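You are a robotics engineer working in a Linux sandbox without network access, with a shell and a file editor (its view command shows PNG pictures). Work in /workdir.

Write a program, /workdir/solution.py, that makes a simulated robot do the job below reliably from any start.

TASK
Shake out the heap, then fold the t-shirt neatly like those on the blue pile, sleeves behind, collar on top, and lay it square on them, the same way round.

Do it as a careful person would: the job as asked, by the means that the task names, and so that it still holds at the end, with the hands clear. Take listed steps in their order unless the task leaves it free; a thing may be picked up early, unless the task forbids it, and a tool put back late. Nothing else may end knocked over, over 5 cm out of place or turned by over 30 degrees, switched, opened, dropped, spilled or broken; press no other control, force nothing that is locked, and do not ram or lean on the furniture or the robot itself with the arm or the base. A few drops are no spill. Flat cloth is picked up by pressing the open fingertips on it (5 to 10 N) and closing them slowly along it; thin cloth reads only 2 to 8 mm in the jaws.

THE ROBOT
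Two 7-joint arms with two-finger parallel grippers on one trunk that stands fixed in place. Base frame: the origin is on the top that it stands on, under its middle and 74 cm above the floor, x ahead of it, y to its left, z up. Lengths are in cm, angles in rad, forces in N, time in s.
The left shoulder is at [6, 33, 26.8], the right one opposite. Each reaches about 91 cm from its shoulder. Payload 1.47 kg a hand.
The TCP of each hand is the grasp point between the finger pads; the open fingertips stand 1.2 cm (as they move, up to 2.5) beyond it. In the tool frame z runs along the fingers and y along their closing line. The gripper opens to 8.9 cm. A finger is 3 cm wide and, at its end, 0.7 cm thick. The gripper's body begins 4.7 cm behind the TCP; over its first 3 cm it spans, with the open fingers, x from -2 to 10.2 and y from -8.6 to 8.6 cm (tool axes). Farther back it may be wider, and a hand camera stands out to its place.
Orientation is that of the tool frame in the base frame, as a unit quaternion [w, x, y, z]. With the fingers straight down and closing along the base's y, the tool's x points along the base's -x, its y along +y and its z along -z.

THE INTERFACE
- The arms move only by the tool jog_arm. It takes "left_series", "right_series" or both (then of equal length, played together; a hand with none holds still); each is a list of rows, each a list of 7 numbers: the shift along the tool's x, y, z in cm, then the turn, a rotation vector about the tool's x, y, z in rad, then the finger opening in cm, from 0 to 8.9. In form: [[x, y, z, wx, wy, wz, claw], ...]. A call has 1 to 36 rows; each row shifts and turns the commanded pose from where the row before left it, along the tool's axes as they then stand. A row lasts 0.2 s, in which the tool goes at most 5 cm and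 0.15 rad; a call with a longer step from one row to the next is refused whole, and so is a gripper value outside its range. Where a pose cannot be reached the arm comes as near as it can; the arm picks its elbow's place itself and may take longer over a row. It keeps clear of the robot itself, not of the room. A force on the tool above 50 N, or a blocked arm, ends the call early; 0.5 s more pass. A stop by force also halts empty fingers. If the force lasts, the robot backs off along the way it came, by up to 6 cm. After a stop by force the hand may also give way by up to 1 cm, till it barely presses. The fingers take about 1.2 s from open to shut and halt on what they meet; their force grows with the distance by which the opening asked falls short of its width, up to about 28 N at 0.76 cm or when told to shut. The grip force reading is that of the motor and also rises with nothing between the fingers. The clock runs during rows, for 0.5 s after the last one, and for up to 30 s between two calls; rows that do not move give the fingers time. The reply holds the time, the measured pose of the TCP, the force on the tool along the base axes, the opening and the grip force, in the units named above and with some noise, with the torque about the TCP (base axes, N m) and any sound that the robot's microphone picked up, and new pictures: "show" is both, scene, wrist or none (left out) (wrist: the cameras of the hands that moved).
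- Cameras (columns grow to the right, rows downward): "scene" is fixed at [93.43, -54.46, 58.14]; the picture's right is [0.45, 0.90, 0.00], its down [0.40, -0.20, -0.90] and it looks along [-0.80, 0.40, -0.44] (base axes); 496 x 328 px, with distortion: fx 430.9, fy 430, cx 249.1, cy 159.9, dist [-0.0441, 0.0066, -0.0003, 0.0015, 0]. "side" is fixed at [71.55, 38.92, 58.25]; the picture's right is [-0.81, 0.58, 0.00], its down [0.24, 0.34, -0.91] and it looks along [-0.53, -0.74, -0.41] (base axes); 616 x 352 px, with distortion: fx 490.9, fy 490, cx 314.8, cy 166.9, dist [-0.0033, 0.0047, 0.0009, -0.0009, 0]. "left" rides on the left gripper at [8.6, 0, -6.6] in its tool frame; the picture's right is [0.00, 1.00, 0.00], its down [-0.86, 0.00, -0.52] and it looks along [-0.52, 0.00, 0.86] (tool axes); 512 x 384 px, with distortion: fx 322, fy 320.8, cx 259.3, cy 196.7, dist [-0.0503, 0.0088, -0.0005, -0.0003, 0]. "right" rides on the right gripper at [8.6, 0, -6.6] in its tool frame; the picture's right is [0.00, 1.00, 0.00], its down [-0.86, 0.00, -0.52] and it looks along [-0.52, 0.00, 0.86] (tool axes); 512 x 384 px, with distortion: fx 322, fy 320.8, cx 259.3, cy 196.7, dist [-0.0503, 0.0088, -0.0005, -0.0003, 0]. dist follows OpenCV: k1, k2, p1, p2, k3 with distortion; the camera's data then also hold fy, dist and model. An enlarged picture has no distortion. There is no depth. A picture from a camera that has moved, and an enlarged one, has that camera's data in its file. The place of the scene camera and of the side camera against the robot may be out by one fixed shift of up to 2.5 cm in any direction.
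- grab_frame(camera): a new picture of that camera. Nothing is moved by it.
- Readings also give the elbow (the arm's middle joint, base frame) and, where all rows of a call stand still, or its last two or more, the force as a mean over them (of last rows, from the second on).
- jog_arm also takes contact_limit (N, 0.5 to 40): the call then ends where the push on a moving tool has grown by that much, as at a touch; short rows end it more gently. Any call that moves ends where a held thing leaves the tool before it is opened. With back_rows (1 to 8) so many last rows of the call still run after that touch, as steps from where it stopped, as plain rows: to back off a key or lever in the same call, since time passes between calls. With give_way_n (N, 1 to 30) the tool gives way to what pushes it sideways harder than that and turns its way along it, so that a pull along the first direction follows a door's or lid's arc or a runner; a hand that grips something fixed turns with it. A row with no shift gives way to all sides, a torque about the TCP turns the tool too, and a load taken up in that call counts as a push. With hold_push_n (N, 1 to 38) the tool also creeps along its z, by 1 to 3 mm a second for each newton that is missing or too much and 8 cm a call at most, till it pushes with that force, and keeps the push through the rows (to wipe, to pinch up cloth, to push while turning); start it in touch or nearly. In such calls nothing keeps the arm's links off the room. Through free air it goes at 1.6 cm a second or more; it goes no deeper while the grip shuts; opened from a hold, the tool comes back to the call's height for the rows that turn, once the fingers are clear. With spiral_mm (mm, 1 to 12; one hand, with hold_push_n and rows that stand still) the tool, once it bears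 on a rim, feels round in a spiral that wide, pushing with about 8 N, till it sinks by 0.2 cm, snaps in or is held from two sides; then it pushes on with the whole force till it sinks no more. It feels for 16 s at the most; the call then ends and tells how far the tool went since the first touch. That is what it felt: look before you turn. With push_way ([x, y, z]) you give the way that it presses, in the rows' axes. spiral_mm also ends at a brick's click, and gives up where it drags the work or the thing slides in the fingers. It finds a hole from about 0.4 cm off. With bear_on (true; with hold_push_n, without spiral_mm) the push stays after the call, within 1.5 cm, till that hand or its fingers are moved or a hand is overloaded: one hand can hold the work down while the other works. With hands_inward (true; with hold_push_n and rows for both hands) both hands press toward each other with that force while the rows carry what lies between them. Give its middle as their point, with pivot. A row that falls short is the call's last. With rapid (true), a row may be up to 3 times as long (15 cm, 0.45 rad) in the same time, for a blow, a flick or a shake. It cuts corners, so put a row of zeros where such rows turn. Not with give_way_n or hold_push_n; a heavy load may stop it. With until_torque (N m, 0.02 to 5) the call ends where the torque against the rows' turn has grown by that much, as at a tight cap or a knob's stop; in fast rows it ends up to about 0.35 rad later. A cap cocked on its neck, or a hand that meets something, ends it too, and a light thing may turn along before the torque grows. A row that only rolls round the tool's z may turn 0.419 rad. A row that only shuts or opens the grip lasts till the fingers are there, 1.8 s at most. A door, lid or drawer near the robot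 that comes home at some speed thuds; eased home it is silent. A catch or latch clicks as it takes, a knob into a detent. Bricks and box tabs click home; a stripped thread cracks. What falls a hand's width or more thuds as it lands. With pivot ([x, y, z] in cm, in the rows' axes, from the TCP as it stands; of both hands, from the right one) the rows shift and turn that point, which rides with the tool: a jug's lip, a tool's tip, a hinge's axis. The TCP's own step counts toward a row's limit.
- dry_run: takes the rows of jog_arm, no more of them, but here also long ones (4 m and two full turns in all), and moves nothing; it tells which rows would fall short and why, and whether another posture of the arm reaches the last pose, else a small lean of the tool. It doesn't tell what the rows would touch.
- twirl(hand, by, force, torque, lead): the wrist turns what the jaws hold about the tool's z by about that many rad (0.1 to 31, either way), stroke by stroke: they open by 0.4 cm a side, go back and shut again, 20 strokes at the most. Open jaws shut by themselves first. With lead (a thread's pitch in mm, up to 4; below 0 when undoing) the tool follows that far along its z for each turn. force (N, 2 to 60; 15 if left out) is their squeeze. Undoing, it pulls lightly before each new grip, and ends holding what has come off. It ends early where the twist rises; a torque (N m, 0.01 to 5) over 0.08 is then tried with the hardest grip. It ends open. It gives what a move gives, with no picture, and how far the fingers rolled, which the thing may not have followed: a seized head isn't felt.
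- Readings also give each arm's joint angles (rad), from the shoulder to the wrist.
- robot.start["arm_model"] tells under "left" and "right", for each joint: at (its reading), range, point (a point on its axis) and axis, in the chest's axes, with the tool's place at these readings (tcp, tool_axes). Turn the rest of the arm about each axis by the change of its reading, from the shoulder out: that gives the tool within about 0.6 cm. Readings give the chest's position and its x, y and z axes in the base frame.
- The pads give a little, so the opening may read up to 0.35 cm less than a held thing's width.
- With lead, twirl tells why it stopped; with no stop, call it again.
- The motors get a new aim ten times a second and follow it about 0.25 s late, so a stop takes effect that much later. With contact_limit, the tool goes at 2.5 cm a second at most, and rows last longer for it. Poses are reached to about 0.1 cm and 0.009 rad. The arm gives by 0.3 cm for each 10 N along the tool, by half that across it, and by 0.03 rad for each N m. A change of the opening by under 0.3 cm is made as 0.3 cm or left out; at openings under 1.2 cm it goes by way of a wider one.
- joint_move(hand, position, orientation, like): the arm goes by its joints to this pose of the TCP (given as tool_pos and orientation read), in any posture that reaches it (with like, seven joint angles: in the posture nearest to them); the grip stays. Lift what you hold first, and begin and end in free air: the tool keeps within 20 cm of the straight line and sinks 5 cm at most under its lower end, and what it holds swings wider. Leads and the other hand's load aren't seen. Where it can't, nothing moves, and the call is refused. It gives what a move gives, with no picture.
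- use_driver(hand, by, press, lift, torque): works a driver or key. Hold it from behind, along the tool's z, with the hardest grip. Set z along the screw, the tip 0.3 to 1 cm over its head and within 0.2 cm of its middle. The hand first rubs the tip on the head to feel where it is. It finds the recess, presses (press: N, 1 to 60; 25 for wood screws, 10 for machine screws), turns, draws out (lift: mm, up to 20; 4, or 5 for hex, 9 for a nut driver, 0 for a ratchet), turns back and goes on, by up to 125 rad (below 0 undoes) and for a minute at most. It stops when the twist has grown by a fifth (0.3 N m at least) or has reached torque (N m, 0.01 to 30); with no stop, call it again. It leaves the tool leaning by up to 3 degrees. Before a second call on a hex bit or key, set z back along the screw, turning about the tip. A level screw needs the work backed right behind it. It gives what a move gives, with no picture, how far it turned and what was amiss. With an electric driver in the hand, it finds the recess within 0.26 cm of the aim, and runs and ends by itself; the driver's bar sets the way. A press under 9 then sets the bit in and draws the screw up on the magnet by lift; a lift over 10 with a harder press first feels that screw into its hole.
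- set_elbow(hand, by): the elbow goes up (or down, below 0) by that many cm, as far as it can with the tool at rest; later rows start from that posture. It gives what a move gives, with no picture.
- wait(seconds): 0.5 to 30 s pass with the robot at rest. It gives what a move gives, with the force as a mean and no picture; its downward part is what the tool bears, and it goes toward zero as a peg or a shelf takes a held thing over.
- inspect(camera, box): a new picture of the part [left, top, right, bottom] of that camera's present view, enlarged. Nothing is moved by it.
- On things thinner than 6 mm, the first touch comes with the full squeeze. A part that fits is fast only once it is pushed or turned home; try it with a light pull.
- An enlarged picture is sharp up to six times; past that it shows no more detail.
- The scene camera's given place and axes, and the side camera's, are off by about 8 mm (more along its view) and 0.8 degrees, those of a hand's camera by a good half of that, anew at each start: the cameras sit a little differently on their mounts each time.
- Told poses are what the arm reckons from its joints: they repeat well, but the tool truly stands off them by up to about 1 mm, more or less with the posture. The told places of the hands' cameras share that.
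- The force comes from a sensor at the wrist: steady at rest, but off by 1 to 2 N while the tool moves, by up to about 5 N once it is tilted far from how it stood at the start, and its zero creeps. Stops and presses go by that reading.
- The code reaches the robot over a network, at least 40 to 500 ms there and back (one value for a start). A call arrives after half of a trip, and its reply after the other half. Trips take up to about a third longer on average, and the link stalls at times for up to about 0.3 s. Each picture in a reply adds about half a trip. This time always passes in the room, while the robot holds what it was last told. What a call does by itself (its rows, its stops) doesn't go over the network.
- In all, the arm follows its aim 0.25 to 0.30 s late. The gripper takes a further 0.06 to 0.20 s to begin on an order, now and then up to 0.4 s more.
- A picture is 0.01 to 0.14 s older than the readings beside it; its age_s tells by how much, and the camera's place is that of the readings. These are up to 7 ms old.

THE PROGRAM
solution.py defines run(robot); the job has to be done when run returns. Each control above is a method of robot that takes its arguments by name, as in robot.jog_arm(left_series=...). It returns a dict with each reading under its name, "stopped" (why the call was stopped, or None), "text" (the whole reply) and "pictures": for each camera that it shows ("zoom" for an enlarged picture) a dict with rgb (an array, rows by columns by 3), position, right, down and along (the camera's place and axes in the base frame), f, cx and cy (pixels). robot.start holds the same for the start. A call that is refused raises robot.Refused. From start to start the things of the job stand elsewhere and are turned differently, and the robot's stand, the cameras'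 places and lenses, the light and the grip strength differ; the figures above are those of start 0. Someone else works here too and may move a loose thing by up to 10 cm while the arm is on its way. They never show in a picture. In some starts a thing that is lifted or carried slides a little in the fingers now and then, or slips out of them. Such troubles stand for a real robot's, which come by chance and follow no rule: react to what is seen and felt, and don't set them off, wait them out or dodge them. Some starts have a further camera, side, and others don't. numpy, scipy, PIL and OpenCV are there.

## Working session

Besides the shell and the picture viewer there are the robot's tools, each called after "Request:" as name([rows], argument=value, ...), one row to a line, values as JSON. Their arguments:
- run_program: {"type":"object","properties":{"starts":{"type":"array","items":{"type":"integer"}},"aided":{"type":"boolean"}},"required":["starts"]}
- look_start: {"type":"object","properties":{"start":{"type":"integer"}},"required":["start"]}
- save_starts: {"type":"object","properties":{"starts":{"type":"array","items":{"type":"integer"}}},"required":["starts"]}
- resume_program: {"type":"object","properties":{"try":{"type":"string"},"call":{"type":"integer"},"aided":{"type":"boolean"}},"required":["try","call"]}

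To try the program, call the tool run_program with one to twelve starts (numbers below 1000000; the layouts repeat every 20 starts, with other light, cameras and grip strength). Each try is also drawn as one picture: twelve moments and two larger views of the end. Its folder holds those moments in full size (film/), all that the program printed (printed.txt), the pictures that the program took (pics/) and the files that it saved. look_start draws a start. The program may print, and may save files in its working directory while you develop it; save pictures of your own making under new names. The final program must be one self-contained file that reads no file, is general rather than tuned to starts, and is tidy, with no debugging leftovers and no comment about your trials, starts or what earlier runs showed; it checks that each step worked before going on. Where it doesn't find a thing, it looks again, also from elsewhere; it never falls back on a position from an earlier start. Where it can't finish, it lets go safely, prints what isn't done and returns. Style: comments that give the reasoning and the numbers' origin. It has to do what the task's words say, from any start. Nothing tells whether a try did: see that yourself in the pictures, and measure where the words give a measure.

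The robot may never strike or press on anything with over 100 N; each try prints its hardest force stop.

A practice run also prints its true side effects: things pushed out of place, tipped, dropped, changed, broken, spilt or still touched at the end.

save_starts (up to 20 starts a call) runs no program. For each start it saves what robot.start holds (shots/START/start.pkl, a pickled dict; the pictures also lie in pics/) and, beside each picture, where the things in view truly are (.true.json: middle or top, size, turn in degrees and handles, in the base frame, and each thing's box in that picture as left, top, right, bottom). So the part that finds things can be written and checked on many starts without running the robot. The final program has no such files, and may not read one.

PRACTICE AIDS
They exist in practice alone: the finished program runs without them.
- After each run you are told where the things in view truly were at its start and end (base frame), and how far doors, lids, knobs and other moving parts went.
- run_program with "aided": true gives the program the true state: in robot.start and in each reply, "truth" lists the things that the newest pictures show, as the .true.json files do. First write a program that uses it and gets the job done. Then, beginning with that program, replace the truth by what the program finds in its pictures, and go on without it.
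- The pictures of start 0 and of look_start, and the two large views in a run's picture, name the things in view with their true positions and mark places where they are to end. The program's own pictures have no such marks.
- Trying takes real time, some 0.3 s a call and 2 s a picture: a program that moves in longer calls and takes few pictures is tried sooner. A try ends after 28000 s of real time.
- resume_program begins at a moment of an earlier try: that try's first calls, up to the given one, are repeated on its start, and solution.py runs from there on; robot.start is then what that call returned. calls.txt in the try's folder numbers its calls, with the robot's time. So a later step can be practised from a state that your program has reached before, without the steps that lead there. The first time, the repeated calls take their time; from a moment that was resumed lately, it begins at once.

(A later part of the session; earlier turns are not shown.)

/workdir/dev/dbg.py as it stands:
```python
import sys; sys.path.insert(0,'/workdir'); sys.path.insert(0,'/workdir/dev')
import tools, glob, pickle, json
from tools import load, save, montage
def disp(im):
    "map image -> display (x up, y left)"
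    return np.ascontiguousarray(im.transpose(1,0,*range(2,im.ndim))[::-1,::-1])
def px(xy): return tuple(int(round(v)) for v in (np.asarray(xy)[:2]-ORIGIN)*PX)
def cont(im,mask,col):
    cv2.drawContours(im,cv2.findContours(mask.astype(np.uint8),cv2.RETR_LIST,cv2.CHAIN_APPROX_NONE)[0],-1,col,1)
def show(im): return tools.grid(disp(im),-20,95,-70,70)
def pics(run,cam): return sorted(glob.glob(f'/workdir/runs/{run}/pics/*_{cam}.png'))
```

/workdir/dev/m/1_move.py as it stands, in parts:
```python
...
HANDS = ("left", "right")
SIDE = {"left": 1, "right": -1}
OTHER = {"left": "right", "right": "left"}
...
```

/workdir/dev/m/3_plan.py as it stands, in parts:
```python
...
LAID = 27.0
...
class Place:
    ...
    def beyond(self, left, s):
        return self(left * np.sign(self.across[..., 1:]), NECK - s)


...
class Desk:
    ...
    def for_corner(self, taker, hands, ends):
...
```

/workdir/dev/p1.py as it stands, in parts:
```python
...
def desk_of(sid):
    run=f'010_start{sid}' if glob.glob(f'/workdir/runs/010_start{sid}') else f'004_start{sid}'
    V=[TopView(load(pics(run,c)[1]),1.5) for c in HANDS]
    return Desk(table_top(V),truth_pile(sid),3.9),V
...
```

```bash
cd /workdir/dev; cat m/3_plan.py
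```

```text
NECK = 64.0
FOLD = 29.8
HALF = 14.2
LAID = 27.0
FOLDED_TOP = [(0, 64.4), (4, 64.8), (7.3, 66.2), (9, 65.0), (11, 64.3), (14, 63.4), (17, 62.3), (20, 61.1)]


def top_edge(shape, half):
    u = np.arange(-half, half + 0.1, 0.5)
    return np.c_[u, np.interp(np.abs(u), *np.transpose(shape))]


def edge(a, b):
    return np.linspace(a, b, int(np.hypot(*np.subtract(a, b))) + 1)


PILE = np.vstack([top_edge(FOLDED_TOP, 13.0), edge((13.85, 62), (13.85, 32)), edge((12, 30.8), (-12, 30.8)),
                  edge((-13.85, 32), (-13.85, 62))])


class Place:
    """Where the shirt's pattern lies: the back of its neck, and the way from hem to collar. It may hold many at once."""

    def __init__(self, neck, collar):
        self.neck, self.collar = np.asarray(neck, float), collar
        self.up = heading(collar)
        self.across = heading(collar - np.pi / 2)

    def __call__(self, u, v):
        return self.neck + u * self.across + (v - NECK) * self.up

    def of(self, points):
        return np.array([self(u, v) for u, v in points])

    def beyond(self, left, s):
        return self(left * np.sign(self.across[..., 1:]), NECK - s)


def best_place(cost, xs, ys, collars):
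    x, y, a = np.meshgrid(xs, ys, collars, indexing="ij")
    places = Place(np.c_[x.ravel(), y.ravel()], a.ravel())
    costs = cost(places)
    i = np.argmin(costs)
    return Place(places.neck[i], places.collar[i]), float(costs[i])


def fit(mask, unsure, points, guess, play=10.0, turn=0.3):
    """The place near guess at which the pattern's points lie best on the mask's border, and their mean miss."""
    miss = np.where(unsure, 0.7, np.minimum(np.abs(depth_in(mask)), 2.0))
    steps = np.linspace(-1, 1, 21)
    for scale in (1.0, 0.15):
        guess, cost = best_place(lambda q: sample(miss, q.of(points)).mean(0), guess.neck[0] + scale * play * steps,
                                 guess.neck[1] + scale * play * steps, guess.collar + scale * turn * steps)
    return guess, cost


def straight_edge(cloth, q, least=25.0):
    """The straight edge of the cloth near q, as a place at its middle, and its half length."""
    u, s = np.arange(-32, 32.1, 0.5), np.arange(-12, 14, 0.1)
    covered = sample(cloth, q(u[:, None, None], NECK - s[:, None])) > 0.5
    begins = np.where(covered.any(1), s[covered.argmax(1)], 99.0)
    lines = [(a, b) for a in s[5::2] for b in np.arange(-0.25, 0.25, 0.01)]
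    a, b = min(lines, key=lambda line: np.minimum(np.abs(begins - line[0] - line[1] * u), 1.0).sum())
    on_line = u[np.abs(begins - a - b * u) < 1.0]
    if len(on_line) < 2 * least:
        raise Trouble("the cloth does not lie with a straight edge")
    middle = (on_line[0] + on_line[-1]) / 2
    return Place(q(middle, NECK - a - b * middle), q.collar - np.arctan(b)), (on_line[-1] - on_line[0]) / 2


def neckline(view, q):
    """How clearly the front's low neckline shows near q, and where the neck then lies."""
    u, v = np.meshgrid(np.arange(-16, 16, 0.125), np.arange(48, 70, 0.125), indexing="ij")
    at = project(view.pic, lift3(q(u[..., None], v[..., None]), view.z)).astype(np.float32)
    light = np.log(cv2.remap(view.pic["rgb"][..., 2].astype(np.float32), at[..., 0], at[..., 1], cv2.INTER_LINEAR) + 5)
    dark = cv2.GaussianBlur(light, (0, 0), 6) - cv2.GaussianBlur(light, (0, 0), 1.5)
    du, dv, bend, x = np.meshgrid(np.arange(-4, 4.1, 0.25), np.arange(-4, 3.1, 0.25), np.arange(0.08, 0.135, 0.01),
                                  np.arange(-6, 6.1, 0.25), indexing="ij")
    along = ndimage.map_coordinates(dark, [(x + du + 16) * 8, (56.8 + dv + bend * x * x - 48) * 8], order=1)
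    clear = np.percentile(along, 25, axis=-1)
    best = np.unravel_index(np.argmax(clear), clear.shape)
    return float(clear[best]), np.array([du[best][0], dv[best][0]])


def short(have, want):
    return np.maximum(want - have, 0.0) ** 2


class Desk:
    """The table and the pile on it, and the best place on it for each step."""

    def __init__(self, table, pile, top):
        stands = np.linalg.norm(GRID, axis=-1) < 5.5
        for h in HANDS:
            stands |= distance(h, GRID) < 7.0
        self.table, self.pile, self.top = table, pile, top
        self.inside = depth_in(table)
        self.off_stands = -depth_in(stands)
        self.off_pile = -depth_in(hull(pile.of(PILE)))
        self.free = np.minimum(np.minimum(self.off_pile, self.inside + 0.5), self.off_stands - 3.0)
        self.level = np.maximum(self.free, -self.off_pile)

    def floor(self, p, margin=0.0):
        return self.top if sample(self.off_pile, p) < margin else 0.0

    def pile_in(self, view):
        rim = self.pile.of(PILE)
        return grown(hull(np.vstack([view.shown_at(rim, 0.0), view.shown_at(rim, self.top)])), 1.5)

    def bare(self, p, room):
        return short(sample(self.free, p), room)

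    def borne(self, p):
        return 0.3 * short(sample(self.inside, p), 0.0) + short(sample(self.off_stands, p), 2.0)

    @staticmethod
    def low(h, p, least=24.0, most=67.0):
        return (short(distance(h, p), least) + short(most, distance(h, p))
                + short(np.linalg.norm(p, axis=-1), 22.0) + short(p[..., 0], 16.0))

    def high(self, h, p, least=24.0, most=62.0):
        room = np.maximum(np.interp(self.pile.up[1], [0.1, 0.6], [28.0, 12.0]), 0.5 * p[..., 0] - 4.0)
        return 0.3 * (short(distance(h, p), least) + short(most, distance(h, p)) + 3 * short(p[..., 0], 17.0)
                      + 3 * short(np.linalg.norm(p, axis=-1), 25.0)
                      + (h == "left") * (0.5 * short(room, p[..., 1]) + short(distance(h, p), 27.0)))

    @staticmethod
    def choose(cost, middle, most):
        return best_place(lambda q: cost(q) + 0.005 * (np.degrees(q.collar) - middle) ** 2, np.arange(10, 56.0),
                          np.arange(-45, 21.0), np.radians(np.arange(middle - most, middle + most + 1, 4)))[0]

    def for_tip(self, holder):
        def cost(q):
            return (self.bare(q.neck, 16.0) + self.bare(q.beyond(0, 14), 8.0) + self.borne(q.beyond(0, 30))
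                    + self.low(OTHER[holder], q.neck, 30, 58) + short(q.neck[:, 0], 32.0)
                    + self.high(holder, q.beyond(0, -4), 28, 56) + self.high(holder, q.beyond(0, 28), 30))
        return self.choose(cost, 180 + 90 * SIDE[holder], 32)

    def for_holding(self):
        def cost(q):
            return short(q.neck[:, 0], 30.0) + sum(
                self.high(h, q.beyond(s * 38, 0), 28, 46) + 0.3 * self.bare(q.beyond(s * 13, 0), 8.0) for h, s in SIDE.items())
        return self.choose(cost, 180, 16)

    def for_corner(self, taker, hands, ends):
        keeper = OTHER[taker]

        def cost(q):
            drop = q.beyond(ends[taker], LAID)
            return (self.bare(q.neck, 11.0) + self.bare(q.beyond(0, 8), 8.0) + short(sample(self.off_pile, q.neck), 12.0)
                    + sum(self.low(h, q.neck, 26, 62) + self.high(h, q.beyond(hands[h], -3), 20)
                          + 0.5 * self.high(h, q.beyond(hands[h], 16), 20, 72) for h in HANDS)
                    + self.high(keeper, q.beyond(ends[keeper], LAID - 2), 20, 72) + self.borne(q.beyond(0, 18))
                    + self.low(taker, drop) + 0.5 * short(sample(self.inside, drop), 6.0))
        return self.choose(cost, 180, 32)

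    def for_crease(self):
        def cost(q):
            return 0.02 * q.neck[:, 0] + sum(
                self.bare(q.beyond(s * 21, 2), 6.0) + self.low(h, q.beyond(s * 21, 2), 25) 
                + sum(self.high(h, q.beyond(s * 22, out), 20, 70) for out in (0, 18, 37))
                + self.borne(q.beyond(s * 21, 22)) + 0.3 * self.borne(q.beyond(s * 14, 34)) for h, s in SIDE.items())
        return self.choose(cost, 180, 32)

    def for_cross_fold(self, near):
        def cost(q):
            a, b = q(-HALF, 56), q(-HALF, FOLD + 2)
            c = self.bare(a, 8.0) + self.bare(b, 8.0) + self.low(near, a, 26) + self.low(OTHER[near], b, 26)
            c = c + self.bare(q(-20, FOLD), 3.0) + self.bare(q(0, FOLD), 3.0) + self.bare(q(14, 63), 3.0) + self.borne(q(0, 68))
            for h, s in SIDE.items():
                c = c + 0.4 * self.high(h, q(s * 21, 66), 20) + self.low(h, q(s * 21, FOLD - 3), 24, 70)
                c = c + self.borne(q(s * 24, 60)) + self.borne(q(s * 24, FOLD)) + 0.3 * self.borne(q(s * 33, 52))
            return c
        return self.choose(cost, np.clip(np.degrees(self.pile.collar) % 360, 150, 210), 20)
```

```bash
cd /workdir/dev; cat m/4_job.py
```

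```text
PINCH = 4.5
LOOKOUT = {"right": eye_at([44, -30, 66], 0.0), "left": eye_at([44, 12, 62], 1.2)}
ASIDE = {"right": eye_at([40, -52, 52], 0.3), "left": to([52, 22, 36], 0.0, claw=OPEN)}


class Job(Arms):
    def __init__(self, robot):
        super().__init__(robot)
        self.desk = None
        self.square = {}

    def look(self, h, at, height, yaw=None, z=0.3, **other):
        if yaw is None:
            yaw = outward(h, at) if h == "right" else max(outward(h, at), 1.3 - 0.09 * max(0.0, distance(h, at) - 48))
        ahead = max(0.0, 36.0 - distance(h, at)) * (h == "right")
        self.go({h: eye_at(lift3(at + ahead * heading(yaw), height), yaw, np.arctan2(ahead, height)), **other})
        self.untwist(h)
        return TopView(self.snap(h), z)

    def overview(self):
        for h, aim in LOOKOUT.items():
            self.swing(h, aim)
        if min(self.claw.values()) < 8.5:
            self.go({h: to(claw=OPEN) for h in HANDS})
        return [TopView(self.snap(h), 1.5) for h in HANDS]

    def survey(self):
        views = self.overview()
        table = table_top(views)
        found = []
        for mask in blobs((views[0].blue | views[1].blue) & grown(table, 8.0), 600):
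            middle = GRID[mask].mean(0)
            long_way = np.linalg.eigh(np.cov(GRID[mask].T))[1][:, 1]
            for up in (long_way, -long_way):
                found.append(fit(mask, np.zeros_like(mask), PILE, Place(middle + 16 * up, angle(up)), 5.0, 0.5))
        if not found:
            raise Trouble("the pile is not in view")
        pile = min(found, key=lambda f: f[1])[0]
        self.view_yaw = outward("left", pile(0, 48)) + 1.4
        view = self.look("left", pile(0, 48), 52, self.view_yaw)
        self.go({"left": to(lift3(pile(0, 48), 12), claw=PINCH)})
        if not self.go({"left": to(lift3(pile(0, 48), 2)), "v": 0.5}, contact_limit=2.5):
            raise Trouble("the pile was not felt")
        top = self.pos("left")[2] - tip_reach(PINCH)
        self.go({"left": to(self.pos("left") + 9 * UP)})
        view = TopView(view.pic, top)
        pile, miss = min((fit(view.blue, ~view.seen, PILE, guess, 4.0, 0.15) for guess in
                          (pile, Place(pile(0, 32), pile.collar + np.pi))), key=lambda f: f[1])
        say("pile", np.round(pile(0, 49), 1), round(np.degrees(pile.collar) - 90, 1), round(top, 2), round(miss, 2))
        self.desk = Desk(table, pile, top)
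        return views

    def shirt_in(self, view):
        parts = blobs(opened(view.blue & ~self.desk.pile_in(view), 0.3), 15)
        return np.any(parts, 0) if parts else np.zeros_like(view.blue)

    def pinch(self, spots, thick=0.4):
        """spots: hand -> (place, yaw). True if each of these hands then holds cloth."""
        reach = tip_reach(PINCH) + thick
        above = self.desk.top + reach + 1.0
        self.go({h: to(lift3(p, above + 9), yaw, claw=PINCH) for h, (p, yaw) in spots.items()},
                {**{h: to(lift3(p, above)) for h, (p, _) in spots.items()}, "v": 3})
        self.go({**{h: to(lift3(p, self.desk.floor(p) + reach + 0.2)) for h, (p, _) in spots.items()}, "v": 0.5}, contact_limit=6)
        self.go(*[{h: to(claw=o) for h in spots} for o in (3.6, 2.8, 2.0, 1.3, 0.0)], hold_push_n=6)
        if all(map(self.holds, spots)):
            return True
        self.release(list(spots))
        return False

    def level_spot(self, cloth, wish):
        good = GRID[(depth_in(cloth) > 1.2) & (self.desk.level > 3.5)]
        far = np.linalg.norm(good - wish, axis=1)
        if not len(good) or far.min() > 8:
            raise Trouble("no level place to pinch the cloth")
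        return good[np.argmin(far)]

    def find_corner(self, h, near, out, within):
        for height in (46, 56):
            view = self.look(h, near, height, z=0.7)
            cloth = self.shirt_in(view)
            points = GRID[cloth & (np.linalg.norm(GRID - near, axis=-1) < within)]
            if len(points) < 100:
                continue
            tip = points[np.argmax(points @ out)]
            if np.linalg.norm(tip - near) < within - 1 and sample(depth_in(view.seen), tip) > 1.5:
                return tip, cloth
        return None, None

    def take_corner(self, h, near, out, within):
        for inset in (2.2, 3.2):
            tip, cloth = self.find_corner(h, near, out, within)
            if tip is None:
                return False
            way = tip_way(cloth, tip)
            spot = self.level_spot(cloth, tip - inset * way)
            if distance(OTHER[h], spot) < 24 or np.linalg.norm(spot - self.pos(OTHER[h])[:2]) < 16:
                return False
            turn = np.clip(wrap(SIDE[h] * np.pi / 2 - angle(way)), -1.8, 1.8)
            self.square[h] = easy_yaw(h, spot, angle(way) + turn / 2) + turn / 2
            say("corner", h, np.round(near, 1), np.round(tip, 1), np.round(spot, 1))
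            if self.pinch({h: (spot, self.square[h] - turn)}):
                return True
        raise Trouble("the fingers did not catch the cloth")

    def take_edge(self, q):
        for _ in range(2):
            view = self.look("right", q.beyond(0, 4), 50, wrap(q.collar, np.pi), left=dict(ASIDE["left"], yaw=-np.pi / 2))
            found, half = straight_edge(self.shirt_in(view), q)
            spots = {}
            for h, s in SIDE.items():
                along = [found.beyond(s * u, 2.2) for u in np.arange(min(half - 2.5, 21.5), 12, -0.5)]
                along = [p for p in along if sample(self.desk.free, p) > 3.0 and distance(h, p) > 19]
                if not along:
                    raise Trouble("no level place to pinch the edge")
                spots[h] = (along[0], wrap(found.collar, np.pi) - SIDE[h] * np.pi / 2)
            say("edge", np.round(q.neck, 1), round(np.degrees(q.collar)), np.round(found.neck, 1), round(np.degrees(found.collar)), half)
            if self.pinch(spots):
                self.square = {h: -s * np.pi / 2 for h, s in SIDE.items()}
                return found
        raise Trouble("the fingers did not catch the cloth")

    def take_from_table(self, views, first="right", wish=None):
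        cloth = blobs(np.any([self.shirt_in(v) for v in views], 0) & grown(self.desk.table, 4.0), 60)
        if not cloth:
            raise Trouble("the t-shirt is not in view")
        middle = GRID[cloth[0]].mean(0)
        h, tip = self.best_tip(cloth[0], (first, OTHER[first]), wish)
        self.go({OTHER[h]: ASIDE[OTHER[h]]})
        view = self.look(h, 0.6 * tip + 0.4 * middle, 52, z=1.2)
        cloth = blobs(self.shirt_in(view) & grown(self.desk.table, 4.0), 60)
        if not cloth:
            raise Trouble("the t-shirt is not in view")
        _, tip = self.best_tip(cloth[0], [h], wish, view)
        way = tip_way(cloth[0], tip)
        spot = self.level_spot(cloth[0], tip - 2.0 * way)
        say("heap tip", h, np.round(tip, 1), np.round(spot, 1))
        if not self.pinch({h: (spot, outward(h, spot) + np.clip(wrap(angle(way) - outward(h, spot)), -2.4, 2.4))}):
            raise Trouble("the fingers did not catch the cloth")
        self.go({h: to(lift3((spot + GRID[cloth[0]].mean(0)) / 2, 25))})

    def best_tip(self, cloth, hands, wish, view=None):
        found = tips(cloth)
        for tip in found if wish is None else sorted(found[:8], key=lambda tip: np.linalg.norm(tip - wish)):
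            spot = tip - 2.0 * tip_way(cloth, tip)
            if sample(self.desk.level, spot) > 1.5 and (view is None or sample(depth_in(view.seen), tip) > 1.5):
                for h in hands:
                    if self.desk.low(h, spot, 22, 72) < 4 and distance(OTHER[h], spot) > 24:
                        return h, tip
        raise Trouble("no part of the t-shirt lies where it can be pinched")

    def hang(self, h, at):
        here = self.pos(h)
        self.go({OTHER[h]: ASIDE[OTHER[h]], h: to(lift3((here[:2] + at) / 2, max(here[2], 55)), outward(h, at) - TWIST * (h == "right"))},
                {h: to(lift3(at, 88))})
        self.square[h] = outward(h, at) + wrap(self.yaw[h] - outward(h, at)) + wrap(np.pi / 2 - self.yaw[h], np.pi)
        self.shake([h])

    def pair(self, q, hands, s, z):
        return {h: to(lift3(q.beyond(u, s), z), self.square[h] + wrap(q.collar - np.pi), way=q.up) for h, u in hands.items()}

    def hold_out(self):
        self.go({h: to(lift3(self.pos(h), 20)) for h in HANDS if self.pos(h)[2] < 20},
                self.pair(self.desk.for_holding(), {h: 19 * s for h, s in SIDE.items()}, 0, 68))
        span = self.stretch(86)
        say("span %.1f" % span)
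        self.shake(HANDS)
        return span

    def take_lowest(self, h):
        q = self.desk.for_tip(h)
        self.hang(h, q.beyond(0, 4))
        self.go({h: to(lift3(q.beyond(0, -4), 82))})
        for s, z in ((28, 52), (36, 32)):
            self.go({h: to(lift3(q.beyond(0, s), z)), "v": 3.5})
            if self.take_corner(OTHER[h], q.beyond(0, s - 29), q.up, 19):
                return
        raise Trouble("the lowest corner is not in view")

    def regrasp(self, taker, span, first):
        keeper, s = OTHER[taker], -SIDE[taker]
        from_keeper, most, least, bias = (0.62 * span, 52, 35, -0.3) if first else (0.0, 56, 48, 0.7)
        hands = {keeper: s * from_keeper, taker: s * (from_keeper + 1 - span)}
        ends = {keeper: s * max(from_keeper, 10), taker: 0 if first else -s * 22}
        q = self.desk.for_corner(taker, hands, ends)
        steep = (most - least) / 3.5
        self.glide(self.pair(q, hands, -steep, max(most + 4, 64 * (not first))))
        self.go({**self.pair(q, hands, -steep, most + 1), "v": 3}, {**self.pair(q, hands, 0, least + 1), "v": 3},
                {**self.pair(q, hands, 16, least - 14), "v": 3.5},
                {**self.pair(q, ends, LAID - 2, max(least - 23, 18)), taker: self.pair(q, ends, LAID, 11)[taker], "v": 3.5})
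        self.release([taker])
        if not self.take_corner(taker, q.beyond(-s * 3, 2), unit(q.beyond(s * bias, -1) - q.neck), 24):
            raise Trouble("no corner came to lie apart")

    def take_hem(self):
        taker = "right" if self.holds("left") else "left"
        self.take_lowest(OTHER[taker])
        for step in range(6):
            span = self.hold_out()
            if step >= 2 and 40 < span < 48.5:
                return span
            self.regrasp(taker, span, step == 0)
            taker = OTHER[taker]
        raise Trouble("the two corners of the hem were not caught")

    def crease(self, span):
        q = self.desk.for_crease()
        hands = {h: s * (span - 1) / 2 for h, s in SIDE.items()}
        self.glide(self.pair(q, hands, 38, 69))
        self.go({**self.pair(q, hands, 38, 65), "v": 2},
                {**self.pair(q, hands, -0.5, FOLD - 2.2), "v": 3}, {"n": 3},
                {**self.pair(q, hands, 20, 8), "v": 3})
        self.release(HANDS)
        return self.take_edge(q)

    def unsure(self, view):
        return self.desk.pile_in(view) | ~view.seen | grown(~view.seen, 1.0) | (self.desk.inside < 1.5)

    def near_hand(self):
        return "right" if self.desk.pile.up[1] < 0.35 else "left"

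    def cross_fold(self, crease):
        q = self.desk.for_cross_fold(self.near_hand())
        hands = {h: (self.pos(h)[:2] - crease.neck) @ crease.across for h in HANDS}
        self.go({**self.pair(crease, hands, 4, 14), "v": 3}, self.pair(crease, hands, 10, 42))
        more = self.stretch(self.span() + 4, 1.5) - (hands["left"] - hands["right"]) - 0.6
        hands = {h: u + SIDE[h] * more / 2 for h, u in hands.items()}
        end = {h: dict(aim, p=lift3(aim["p"], self.desk.floor(aim["p"], 4.0) + 3.4))
               for h, aim in self.pair(q, hands, NECK - FOLD, 0).items()}
        self.glide(self.pair(q, hands, -3, 41))
        self.go({**self.pair(q, hands, -3, 36), "v": 2},
                {**self.pair(q, hands, 2, 31), "v": 2}, {**self.pair(q, hands, 28, self.desk.top + 4), "v": 3})
        self.go({**end, "v": 0.5}, contact_limit=6)
        self.release(HANDS)
        return q

    def check_pile(self, q):
        desk = self.desk
        view = self.look("left", desk.pile(0, 48), 52, self.view_yaw, desk.top, right=ASIDE["right"])
        shirt = grown(hull(q.of([(u, v) for u in (-37, 37) for v in (FOLD - 4, 68)])), 1.0)
        pile, miss = fit(view.blue, shirt | grown(~view.seen, 1.0), PILE, desk.pile, 11.0)
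        say("pile again", np.round(pile(0, 49), 1), round(np.degrees(pile.collar) - 90, 1), round(miss, 2))
        if np.linalg.norm(pile.of(PILE) - desk.pile.of(PILE), axis=1).max() > 2.0:
            self.desk = Desk(desk.table, pile, desk.top)

    def take_side(self, q):
        near = self.near_hand()
        self.check_pile(q)
        for _ in range(2):
            view = self.look("left", q(-4, 48), 52, self.view_yaw, 0.5)
            cloth = self.shirt_in(view)
            crease, half = straight_edge(cloth, Place(q(0, FOLD), q.collar - np.pi), 10.0)
            guess = Place(q.neck, crease.collar + np.pi) if half > 10 else q
            q, miss = fit(cloth, self.unsure(view), top_edge(FOLDED_TOP, 14.0), guess, 5.0, 0.05)
            fold = NECK - (crease.neck - q(-HALF, NECK)) @ crease.up
            say("crossed", np.round(q.neck, 1), round(np.degrees(q.collar), 1), round(np.degrees(crease.collar) + 180, 1), round(miss, 2), "fold %.1f" % fold, neckline(view, q))
            if miss > 1.0 or abs(fold - FOLD) > 4:
                raise Trouble("the cross fold is not neat")
            grips = {near: 56.5, OTHER[near]: fold + 2.2}
            if self.pinch({h: (q(-HALF, v), easy_yaw(h, q(-HALF, v), q.collar - np.pi, 2 * np.pi)) for h, v in grips.items()}, 0.8):
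                return q, grips
        raise Trouble("the fingers did not catch the cloth")

    def lay_on_pile(self, lying, grips):
        near, pile, top = self.near_hand(), self.desk.pile, self.desk.top

        def ridge(q, u, z, lean=(0.0, 0.0), v=4.5):
            aims = {h: to(lift3(q(u, grips[h] + (q is pile) * (33.0 - grips[OTHER[near]]) / 2 + (0.3 if h == near else -0.3)), z), wrap(q.collar - np.pi),
                          lean[i] * q.across, way=q.across) for i, h in enumerate(HANDS)}
            return {**aims, "v": v}
        under = near == "right"
        self.go(ridge(lying, -12, 12, v=2.5), ridge(lying, 0, 35, v=3.5), ridge(lying, 0, 57),
                ridge(pile, -7.5, top + 53, (0, 0.6 * under), 3.5), {"n": 6})
        self.go(ridge(pile, -7.5, top + 49, (0, 0.6 * under), 2), ridge(pile, 15.5, top + 29, (0.2, 1.2), 3),
                {"n": 2}, ridge(pile, -7, top + 7, (0.7, 0.7), 3), ridge(pile, -14.2, top + 2.8, (0.7, 0.7), 2))
        back = {h: self.pos(h) - 5 * self.rot(h)[:, 2] for h in HANDS}
        lean = {h: yaw_and_lean(self.rot(h))[1] for h in HANDS}
        self.go({h: to(claw=2.5) for h in HANDS}, {**{h: to(back[h], lean=lean[h]) for h in HANDS}, "v": 1.5},
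                {h: to(back[h] + 14 * UP, lean=lean[h]) for h in HANDS})

    def check(self):
        self.go({"right": to([34, -30, 38], 0.0), "left": to(self.pos("left") + 12 * UP)}, {"right": ASIDE["right"]})
        view = self.look("left", self.desk.pile(0, 48), 52, self.view_yaw, self.desk.top + 1)
        say("final", neckline(view, self.desk.pile))
        return True

    def settle(self):
        held = [h for h in HANDS if self.holds(h)]
        try:
            self.release([h for h in HANDS if h not in held[-1:]])
            for h in HANDS:
                self.untwist(h)
        except Trouble as trouble:
            say("While letting go:", trouble)

    def work(self):
        views = self.survey()
        for attempt in range(TRIES):
            try:
                if not any(map(self.holds, HANDS)):
                    self.take_from_table(views if attempt == 0 else self.overview())
                self.lay_on_pile(*self.take_side(self.cross_fold(self.crease(self.take_hem()))))
                if self.check():
                    return
            except Trouble as trouble:
                say("Starting again:", trouble)
                self.settle()


TRIES = 4
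TWIST = 0.0


def run(robot):
    Job(robot).work()
```

```bash
cd /workdir/dev; cat tail.py; cat mock2.py; cat mk; cat ../lg
```

```text
import time, traceback
_w0 = time.time(); _job = [None]
def say(*a):
    j = _job[0]; r = j.last
    with open("log.txt", "a") as f:
        print("[t %.1f w %.0f]" % (r["t"], time.time() - _w0), *a, "|", *["%s %s o%.2f" % (h[0], np.round(j.pos(h)).astype(int).tolist(), r[h + "_opening"]) for h in HANDS], "q3", *[round(r[h + "_joint angles"][2], 1) for h in HANDS], [l[:150] for l in r.get("text", "").split("\n") if "out of reach" in l or "clear" in l] if "Start" in str(a[0]) else "", file=f)
def _snap(self, h):
    r = self.robot.grab_frame(camera=h); self.shots = getattr(self, "shots", 0) + 1
    for t in r.get("truth", []):
        if t["name"] == "blue t-shirt":
            say("T", h[0], t["own_corners"], t["neck"], t["lies_open"], t["top_z"])
    return r["pictures"][h]
Arms.snap = _snap
def _traced(name):
    f = getattr(Job, name)
    def g(self, *a, **k):
        out = f(self, *a, **k)
        say("-", name, out if isinstance(out, bool) else "")
        if name in SCENE: self.robot.grab_frame(camera="scene")
        return out
    setattr(Job, name, g)
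SCENE = ("lay_on_pile", "check")
for _n in ("take_hem", "crease", "cross_fold", "lay_on_pile", "check"):
    _traced(_n)
_go = Arms.go
def _capped(self, *a, **k):
    if self.last["t"] > CAP: raise RuntimeError("dev time cap")
    return _go(self, *a, **k)
Arms.go = _capped
_glide = Arms.glide
def _gl(self, aims):
    _glide(self, aims); say("glided"); self.robot.grab_frame(camera="scene")
Arms.glide = _gl
CAP = 340
def run(robot):
    _job[0] = j = Job(robot)
    try:
        j.work()
    except Exception:
        say("CRASH", "cap" if j.last["t"] > CAP else traceback.format_exc()[-500:])
import sys,os,inspect
exec(open('/workdir/dev/p1.py').read().split("if __name__")[0]); exec(open('/workdir/dev/armk.py').read())
def segd(a,b,c,d):
    t=np.linspace(0,1,8)[:,None]; return np.linalg.norm((a+t*(b-a))[:,None]-(c+t*(d-c))[None],axis=-1).min()
def fill(P):
    m=np.zeros(GRID.shape[:2],np.uint8); cv2.fillPoly(m,[np.round((np.asarray(P)-ORIGIN)*PX).astype(np.int32)],1); return m>0
def frames(): return {f.function:f.frame.f_locals for f in inspect.stack(0)[::-1]}
def say(*a):
    if 'Starting' in str(a[0]): print('   ',*a)
class Mock:
    class Refused(Exception): pass
    def __init__(s,sid):
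        s.sid=sid; s.start=d=pickle.load(open(f'/workdir/shots/{sid}/start.pkl','rb')); s.r=dict(d); s.n=0; s.k=0; s.w=0
        s.A={h:Arm(d['arm_model'][h],np.array(d['chest position'])) for h in HANDS}
        s.q={h:np.array(d[h+'_joint angles']) for h in HANDS}
        s.P={h:s.A[h].forward(s.q[h])[:2] for h in HANDS}
        s.desk,s.V=desk_of(sid); s.heap=blobs(s.V[0].blue|s.V[1].blue,100)[1]; s.t=0
        s.panel=(np.array([.08,-.94,-.33]),-66.3) if s.desk.pile.up[1]>.35 else (np.array([.75,-.574,-.326]),-57.)
    def out(s,why=None):
        for h in HANDS:
            p,R=s.P[h]; x,y,z,w=Rotation.from_matrix(R).as_quat()
            s.r[h+'_tool_pos']=p.tolist(); s.r[h+'_orientation']=[w,x,y,z]
        s.r['stopped']=why; return dict(s.r)
    def check(s):
        C={}
        for h in HANDS:
            at,M,pts,_=s.A[h].forward(s.q[h]); C[h]=[pts[0],pts[3],pts[5],pts[6],at-5*M[:,2],at-7*M[:,2]+6*M[:,0]]
        pan=min(s.panel[0]@p-s.panel[1] for p in C['left'][1:])
        gap=min(segd(*C['left'][i:i+2],*C['right'][j:j+2]) for i in range(5) for j in range(5))
        pole=min(segd(*C[h][i:i+2],np.zeros(3),100*UP) for i in range(5) for h in HANDS)
        return pan,gap,pole
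    def jog_arm(s,left_series=None,right_series=None,**kw):
        ser={'left':left_series,'right':right_series}; worst={h:0 for h in HANDS}; cl=[]; dq=0; why=None; F=frames(); j7=0
        for i in range(len(left_series or right_series)):
            s.t+=.2
            for h in HANDS:
                if ser[h]:
                    r=np.array(ser[h][i]); p,R=s.P[h]; k=3 if kw.get('rapid') else 1
                    assert np.linalg.norm(r[:3])<=5*k and np.linalg.norm(r[3:6])<=.15*k
                    s.P[h]=(p+R@r[:3],R@Rotation.from_rotvec(r[3:6]).as_matrix()); s.r[h+'_opening']=max(r[6],.4)
                    q0=s.q[h].copy(); q0[2]*=0.9
                    q,e=s.A[h].solve(*s.P[h],q0,25); dq=max(dq,np.abs(q-s.q[h]).max()/k); s.q[h]=q; worst[h]=max(worst[h],e); j7=max(j7,abs(q[6]))
            cl.append(s.check())
            if 'stretch' in F and np.linalg.norm(s.P['left'][0]-s.P['right'][0])>{86:SEQ[s.k][0],52:45}.get(F['stretch']['most'],42.5): why='as much as was asked'; s.k+=F['stretch']['most']==86; break
            if 'survey' in F and 'contact_limit' in kw and s.P['left'][0][2]<6.3: why='as much as was asked'; break
        cl=np.array(cl); cl[:,0]+=99*(cl[:,0]>cl[0,0]-.7); cl=np.min(cl,0); s.n+=1; s.t+=.7
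        bad=max(worst.values())>0.5 or cl[0]<(16 if s.desk.pile.up[1]>.35 else 13) or cl[1]<14 or cl[2]<13 or dq>0.45 or j7>2.9
        if bad or os.environ.get('ALL'): print('  ',s.n,len(left_series or right_series),'/'.join([k for k in F if hasattr(Job,k) and k not in('work','go')]),'ik',*[round(w,1) for w in worst.values()],'pan %.0f gap %.0f pole %.0f'%tuple(cl),'dq %.2f j7 %.1f'%(dq,j7),*[np.round(s.P[h][0]).astype(int) for h in HANDS])
        return s.out(why)
    def wait(s,seconds):
        s.w+=1; s.t+=.7; f=0
        if s.w%2==0: f=SEQ[s.k][1]; s.k+=1
        return dict(s.out(),left_force=[0,0,f],right_force=[0,0,0])
    def joint_move(s,hand,position,orientation,like):
        w,x,y,z=orientation; s.P[hand]=(np.array(position),Rotation.from_quat([x,y,z,w]).as_matrix())
        s.q[hand],e=s.A[hand].solve(*s.P[hand],like,200); return s.out()
    def grab_frame(s,camera):
        F=frames(); p,R=s.P[camera]; pic=dict(s.start['pictures'][camera])
        pic.update(position=p+R@CAM_AT,right=R[:,1],down=R@[-.856,0,-.517],along=R@[-.517,0,.856])
        uv=np.stack(np.meshgrid(np.arange(0,512,2),np.arange(0,384,2)),-1).reshape(-1,2)
        K=np.array([[pic["f"],0,pic["cx"]],[0,pic.get("fy",pic["f"]),pic["cy"]],[0,0,1.0]])
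        n=cv2.undistortPoints(uv.astype(float).reshape(-1,1,2),K,np.asarray(pic["dist"],float))[:,0]; r=n[:,:1]*pic["right"]+n[:,1:]*pic["down"]+pic["along"]
        at=lambda m,z: sample(m,pic['position']+r*((z-pic['position'][2])/np.minimum(r[:,2],-.01))[:,None])>.5
        m=s.heap
        if 'find_corner' in F: L=F['find_corner']; o=L['out']; t=np.array([-o[1],o[0]]); m=fill([L['near'],L['near']-14*o+12*t,L['near']-14*o-12*t])
        elif 'take_edge' in F: m=fill(F['take_edge']['q'].of([(-23.5,64),(23.5,64),(23.5,34),(-23.5,34)]))
        elif 'take_side' in F: m=fill(F['take_side']['q'].of([(u,max(v,FOLD)) for u,v in SH]))
        elif 'check' in F: m=s.desk.off_pile<0
        pm=fill(s.desk.pile.of(PILE)); im=np.zeros((len(r),3),np.uint8); im[:]=(140,90,50); im[at(s.desk.table,0)]=190; im[at(m,.5)|at(pm,3.9)|at(pm,0)]=(50,70,170)
        pic['rgb']=cv2.resize(im.reshape(192,256,3),(512,384)); return dict(s.out(),pictures={camera:pic})
TRIES=1; SEQ=[(64,1.1),(53,.5),(53,1.1),(45,1.1)]
for sid in map(int,sys.argv[1:]):
    print(sid); m=Mock(sid); run(m); print('   calls',m.n,'t %.0f'%m.t)
#!/bin/bash
cd /workdir/dev; cat m/*.py > main.py; cat main.py "$@" > ../solution.py
#!/bin/bash
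# lg RUN STARTS... : compact log (T=1 keeps truth lines)
r=$1; shift
for s in "$@"; do echo == $s; sed -E 's/^\[t ([0-9]+)\.[0-9] w [0-9]+\] /\1 /; s/, /,/g; s/\[ +/[/g; s/ +/ /g' /workdir/runs/${r}_start$s/log.txt | ( [ -n "$T" ] && cat || grep -v '^[0-9]* T ' ) | ( [ -n "$P" ] && cat || sed -E '/Starting|CRASH/!s/ \|.*//' ) | cut -c1-${W:-200} | ( [ -n "$T$P" ] && cat || ( tr '\n' ';' ; echo ) ); done
```

```bash
cd /workdir/dev; sed -i 's/SEQ=\[(64,1.1),(53,.5),(53,1.1),(45,1.1)\]/SEQ=[(64,1.1),(53,.5),(45,1.1),(45,1.1)]/' mock2.py; ./mk tail.py; for s in 9 17 2 12 5 19; do (python3 mock2.py $s > /tmp/m_$s.txt 2>&1 &) ; done; sleep 100; cat /tmp/m_{9,17,2,12,5,19}.txt | cut -c1-170; nproc
```

```text
9
   23 26 take_hem/regrasp/call ik 0.0 0.0 pan 16 gap 29 pole 20 dq 0.18 j7 2.3 [ 53 -13  11] [ 51 -53  18]
   32 15 take_hem/regrasp/glide/call ik 0.0 0.0 pan 16 gap 36 pole 16 dq 0.10 j7 2.4 [25 12 64] [ 25 -40  64]
   46 17 crease/take_edge/pinch/call ik 0.0 0.0 pan 16 gap 28 pole 26 dq 0.22 j7 1.5 [31 11  8] [ 31 -31   8]
   49 11 cross_fold/call ik 0.0 0.0 pan 16 gap 29 pole 29 dq 0.20 j7 1.0 [39 11 42] [ 39 -31  42]
   61 32 lay_on_pile/call ik 0.0 1.2 pan 121 gap 19 pole 20 dq 0.20 j7 1.6 [40 -7  7] [ 59 -24   7]
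   calls 64 t 211
17
   20 36 take_hem/hold_out/stretch/call ik 0.0 0.0 pan 14 gap 29 pole 16 dq 0.04 j7 2.1 [30  5 68] [ 30 -59  68]
   23 26 take_hem/regrasp/call ik 0.0 0.0 pan 16 gap 29 pole 20 dq 0.18 j7 2.1 [ 53 -13  11] [ 51 -53  18]
   32 15 take_hem/regrasp/glide/call ik 0.0 0.0 pan 15 gap 39 pole 15 dq 0.10 j7 2.2 [22 13 64] [ 25 -39  64]
   43 34 crease/call ik 0.0 0.0 pan 14 gap 31 pole 25 dq 0.14 j7 1.1 [43 15  8] [ 49 -29   8]
   46 17 crease/take_edge/pinch/call ik 0.0 0.0 pan 13 gap 26 pole 25 dq 0.19 j7 1.3 [25 11  7] [ 31 -31   7]
   49 11 cross_fold/call ik 0.0 0.0 pan 13 gap 28 pole 26 dq 0.25 j7 0.8 [33 12 42] [ 39 -29  42]
   61 32 lay_on_pile/call ik 0.0 0.8 pan 20 gap 20 pole 20 dq 0.20 j7 1.7 [37 -4  6] [ 56 -21   6]
   calls 64 t 211
2
   2 8 survey/call ik 0.0 0 pan 13 gap 50 pole 28 dq 0.15 j7 1.7 [35 28 12] [ 40 -30  56]
   60 31 lay_on_pile/call ik 0.0 0.0 pan 29 gap 13 pole 20 dq 0.21 j7 1.2 [52 19 57] [26 20 57]
   61 31 lay_on_pile/call ik 0.0 0.0 pan 26 gap 13 pole 17 dq 0.37 j7 1.1 [51 12  6] [26 13  6]
   calls 64 t 208
12
   60 32 lay_on_pile/call ik 0.0 0.0 pan 32 gap 13 pole 22 dq 0.18 j7 1.2 [61 19 57] [36 20 57]
   61 32 lay_on_pile/call ik 0.0 0.0 pan 131 gap 14 pole 22 dq 0.14 j7 1.0 [61 12  6] [36 13  6]
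   62 9 lay_on_pile/call ik 0.0 0.0 pan 49 gap 13 pole 25 dq 0.19 j7 0.8 [61  9 24] [36 10 24]
   calls 64 t 209
5
   32 15 take_hem/regrasp/glide/call ik 0.0 0.0 pan 121 gap 29 pole 13 dq 0.06 j7 2.6 [ 23 -13  64] [ 23 -65  64]
   calls 64 t 208
19
   32 15 take_hem/regrasp/glide/call ik 0.0 0.0 pan 120 gap 29 pole 13 dq 0.07 j7 2.6 [ 23 -12  64] [ 23 -65  64]
   60 32 lay_on_pile/call ik 0.0 0.0 pan 31 gap 14 pole 22 dq 0.17 j7 1.1 [59 22 57] [34 21 57]
   61 31 lay_on_pile/call ik 0.0 0.0 pan 130 gap 14 pole 21 dq 0.14 j7 1.0 [60 15  6] [34 14  6]
   calls 64 t 209
2
```

```bash
cd /workdir/dev; cat p1.py | head -40; cat > p3.py <<'E'
import sys
exec(open('/workdir/dev/p1.py').read().split("if __name__")[0])
for sid in map(int,sys.argv[1:]):
    desk,V=desk_of(sid)
    for taker in HANDS:
      for first,span in ((True,64),(False,53)):
        keeper, s = OTHER[taker], -SIDE[taker]
        fk = 0.62*span if first else 0
        hands = {keeper: s * fk, taker: s * (fk + 1 - span)}
        ends = {keeper: s * max(fk, 10), taker: 0 if first else -s * 22}
        q=desk.for_corner(taker,hands,ends)
        print(sid,taker,first,q.neck,round(np.degrees(q.collar)),{h[0]:np.round(q.beyond(hands[h],-3)).tolist() for h in HANDS},'drop',np.round(q.beyond(ends[taker],LAID)),'keep',np.round(q.beyond(ends[keeper],LAID)))
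E
python3 p3.py 9 17 2 5
```

```text
exec(open('/workdir/dev/main.py').read()); exec(open('/workdir/dev/dbg.py').read())
def truth_pile(sid):
    T=sum([json.load(open(f))['things'] for f in glob.glob(f'/workdir/shots/{sid}/pics/*.true.json')],[])
    t=max([t for t in T if t['name'].startswith('folded')],key=lambda t:t['centre'][2])
    a=np.radians(t['yaw']+90); return Place(np.array(t['centre'][:2])+15*heading(a),a)
def desk_of(sid):
    run=f'010_start{sid}' if glob.glob(f'/workdir/runs/010_start{sid}') else f'004_start{sid}'
    V=[TopView(load(pics(run,c)[1]),1.5) for c in HANDS]
    return Desk(table_top(V),truth_pile(sid),3.9),V
SH=[(24,0),(24,41),(31,40),(35.5,56),(23,60),(14.3,63.4),(7.3,66.2),(0,64)]
SH=SH+[(-u,v) for u,v in SH[::-1]]
def base_img(d):
    im=np.zeros(GRID.shape[:2]+(3,),np.uint8); im[:]=(90,60,40); im[d.table]=190; im[d.off_pile<0]=(50,70,170); im[d.off_stands<0]=255
    return im
def poly(im,P,col): cv2.polylines(im,[np.array([px(p) for p in P])],True,col,2)
if __name__=='__main__':
    ims=[];S=[int(a) for a in sys.argv[1:]]
    for s in S:
        d,_=desk_of(s); im=base_img(d); f=lambda q:(np.round(q.neck).astype(int).tolist(),round(np.degrees(q.collar)))
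        near="right" if d.pile.up[1]<0.35 else "left"
        H1={'right':-24,'left':40}; H2={'right':-40,'left':14}; HH={'right':-32.5,'left':32.5}; DH={'right':-15,'left':15}
        fl=d.for_corner('right',H1,{'right':0,'left':15}); sd=d.for_corner('right',H2,DH); he=d.for_hem('right',HH,DH); sp=d.for_crease(); cf=d.for_cross_fold(near)
        print(s,'flap',f(fl),'side',f(sd),'hem',f(he),'crease',f(sp),'cross',f(cf))
        poly(im,[fl.neck,fl.beyond(40,25),fl.beyond(0,27),fl.beyond(-24,16)],(255,0,255)); poly(im,[he.beyond(24,0),he.beyond(-24,0),he.beyond(-24,16),he.beyond(-15,27),he.beyond(15,27),he.beyond(24,16)],(0,160,0))
        poly(im,[sp.beyond(24,0),sp.beyond(-24,0),sp.beyond(-24,30),sp.beyond(0,37),sp.beyond(24,30)],(255,255,0)); poly(im,cf.of([(u,max(v,FOLD)) for u,v in SH]),(255,0,0))
        for v in (56,32): cv2.circle(im,px(cf(-HALF,v)),6,(255,0,0),-1)
        ims.append(show(im))
    save('../v/o.jpg',montage(ims,4,(420,345),S))
9 left True [ 26. -13.] 180 {'l': [23.0, 10.0], 'r': [23.0, -53.0]} drop [ 53. -13.] keep [ 53. -53.]
9 left False [ 24. -15.] 148 {'l': [49.0, 31.0], 'r': [21.0, -13.0]} drop [ 59. -11.] keep [ 42. -38.]
9 right True [ 31. -24.] 184 {'l': [25.0, 15.0], 'r': [30.0, -47.0]} drop [ 58. -22.] keep [55. 17.]
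9 right False [27. 12.] 180 {'l': [24.0, 12.0], 'r': [24.0, -40.0]} drop [ 54. -10.] keep [54. 22.]
17 left True [ 26. -13.] 180 {'l': [23.0, 10.0], 'r': [23.0, -53.0]} drop [ 53. -13.] keep [ 53. -53.]
17 left False [ 24. -15.] 148 {'l': [49.0, 31.0], 'r': [21.0, -13.0]} drop [ 59. -11.] keep [ 42. -38.]
17 right True [ 31. -24.] 192 {'l': [20.0, 14.0], 'r': [33.0, -47.0]} drop [ 57. -18.] keep [49. 20.]
17 right False [24. 13.] 184 {'l': [21.0, 13.0], 'r': [25.0, -39.0]} drop [52. -7.] keep [50. 25.]
2 left True [ 26. -13.] 180 {'l': [23.0, 10.0], 'r': [23.0, -53.0]} drop [ 53. -13.] keep [ 53. -53.]
2 left False [ 30. -24.] 176 {'l': [31.0, 28.0], 'r': [27.0, -24.0]} drop [58. -4.] keep [ 56. -36.]
2 right True [ 29. -21.] 176 {'l': [29.0, 19.0], 'r': [24.0, -44.0]} drop [ 56. -23.] keep [59. 17.]
2 right False [ 26. -11.] 180 {'l': [23.0, -11.0], 'r': [23.0, -63.0]} drop [ 53. -33.] keep [53. -1.]
5 left True [ 26. -13.] 180 {'l': [23.0, 10.0], 'r': [23.0, -53.0]} drop [ 53. -13.] keep [ 53. -53.]
5 left False [ 32. -23.] 176 {'l': [33.0, 29.0], 'r': [29.0, -23.0]} drop [60. -3.] keep [ 58. -35.]
5 right True [ 31. -23.] 180 {'l': [28.0, 17.0], 'r': [28.0, -46.0]} drop [ 58. -23.] keep [58. 17.]
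5 right False [ 25. -13.] 180 {'l': [22.0, -13.0], 'r': [22.0, -65.0]} drop [ 52. -35.] keep [52. -3.]
```

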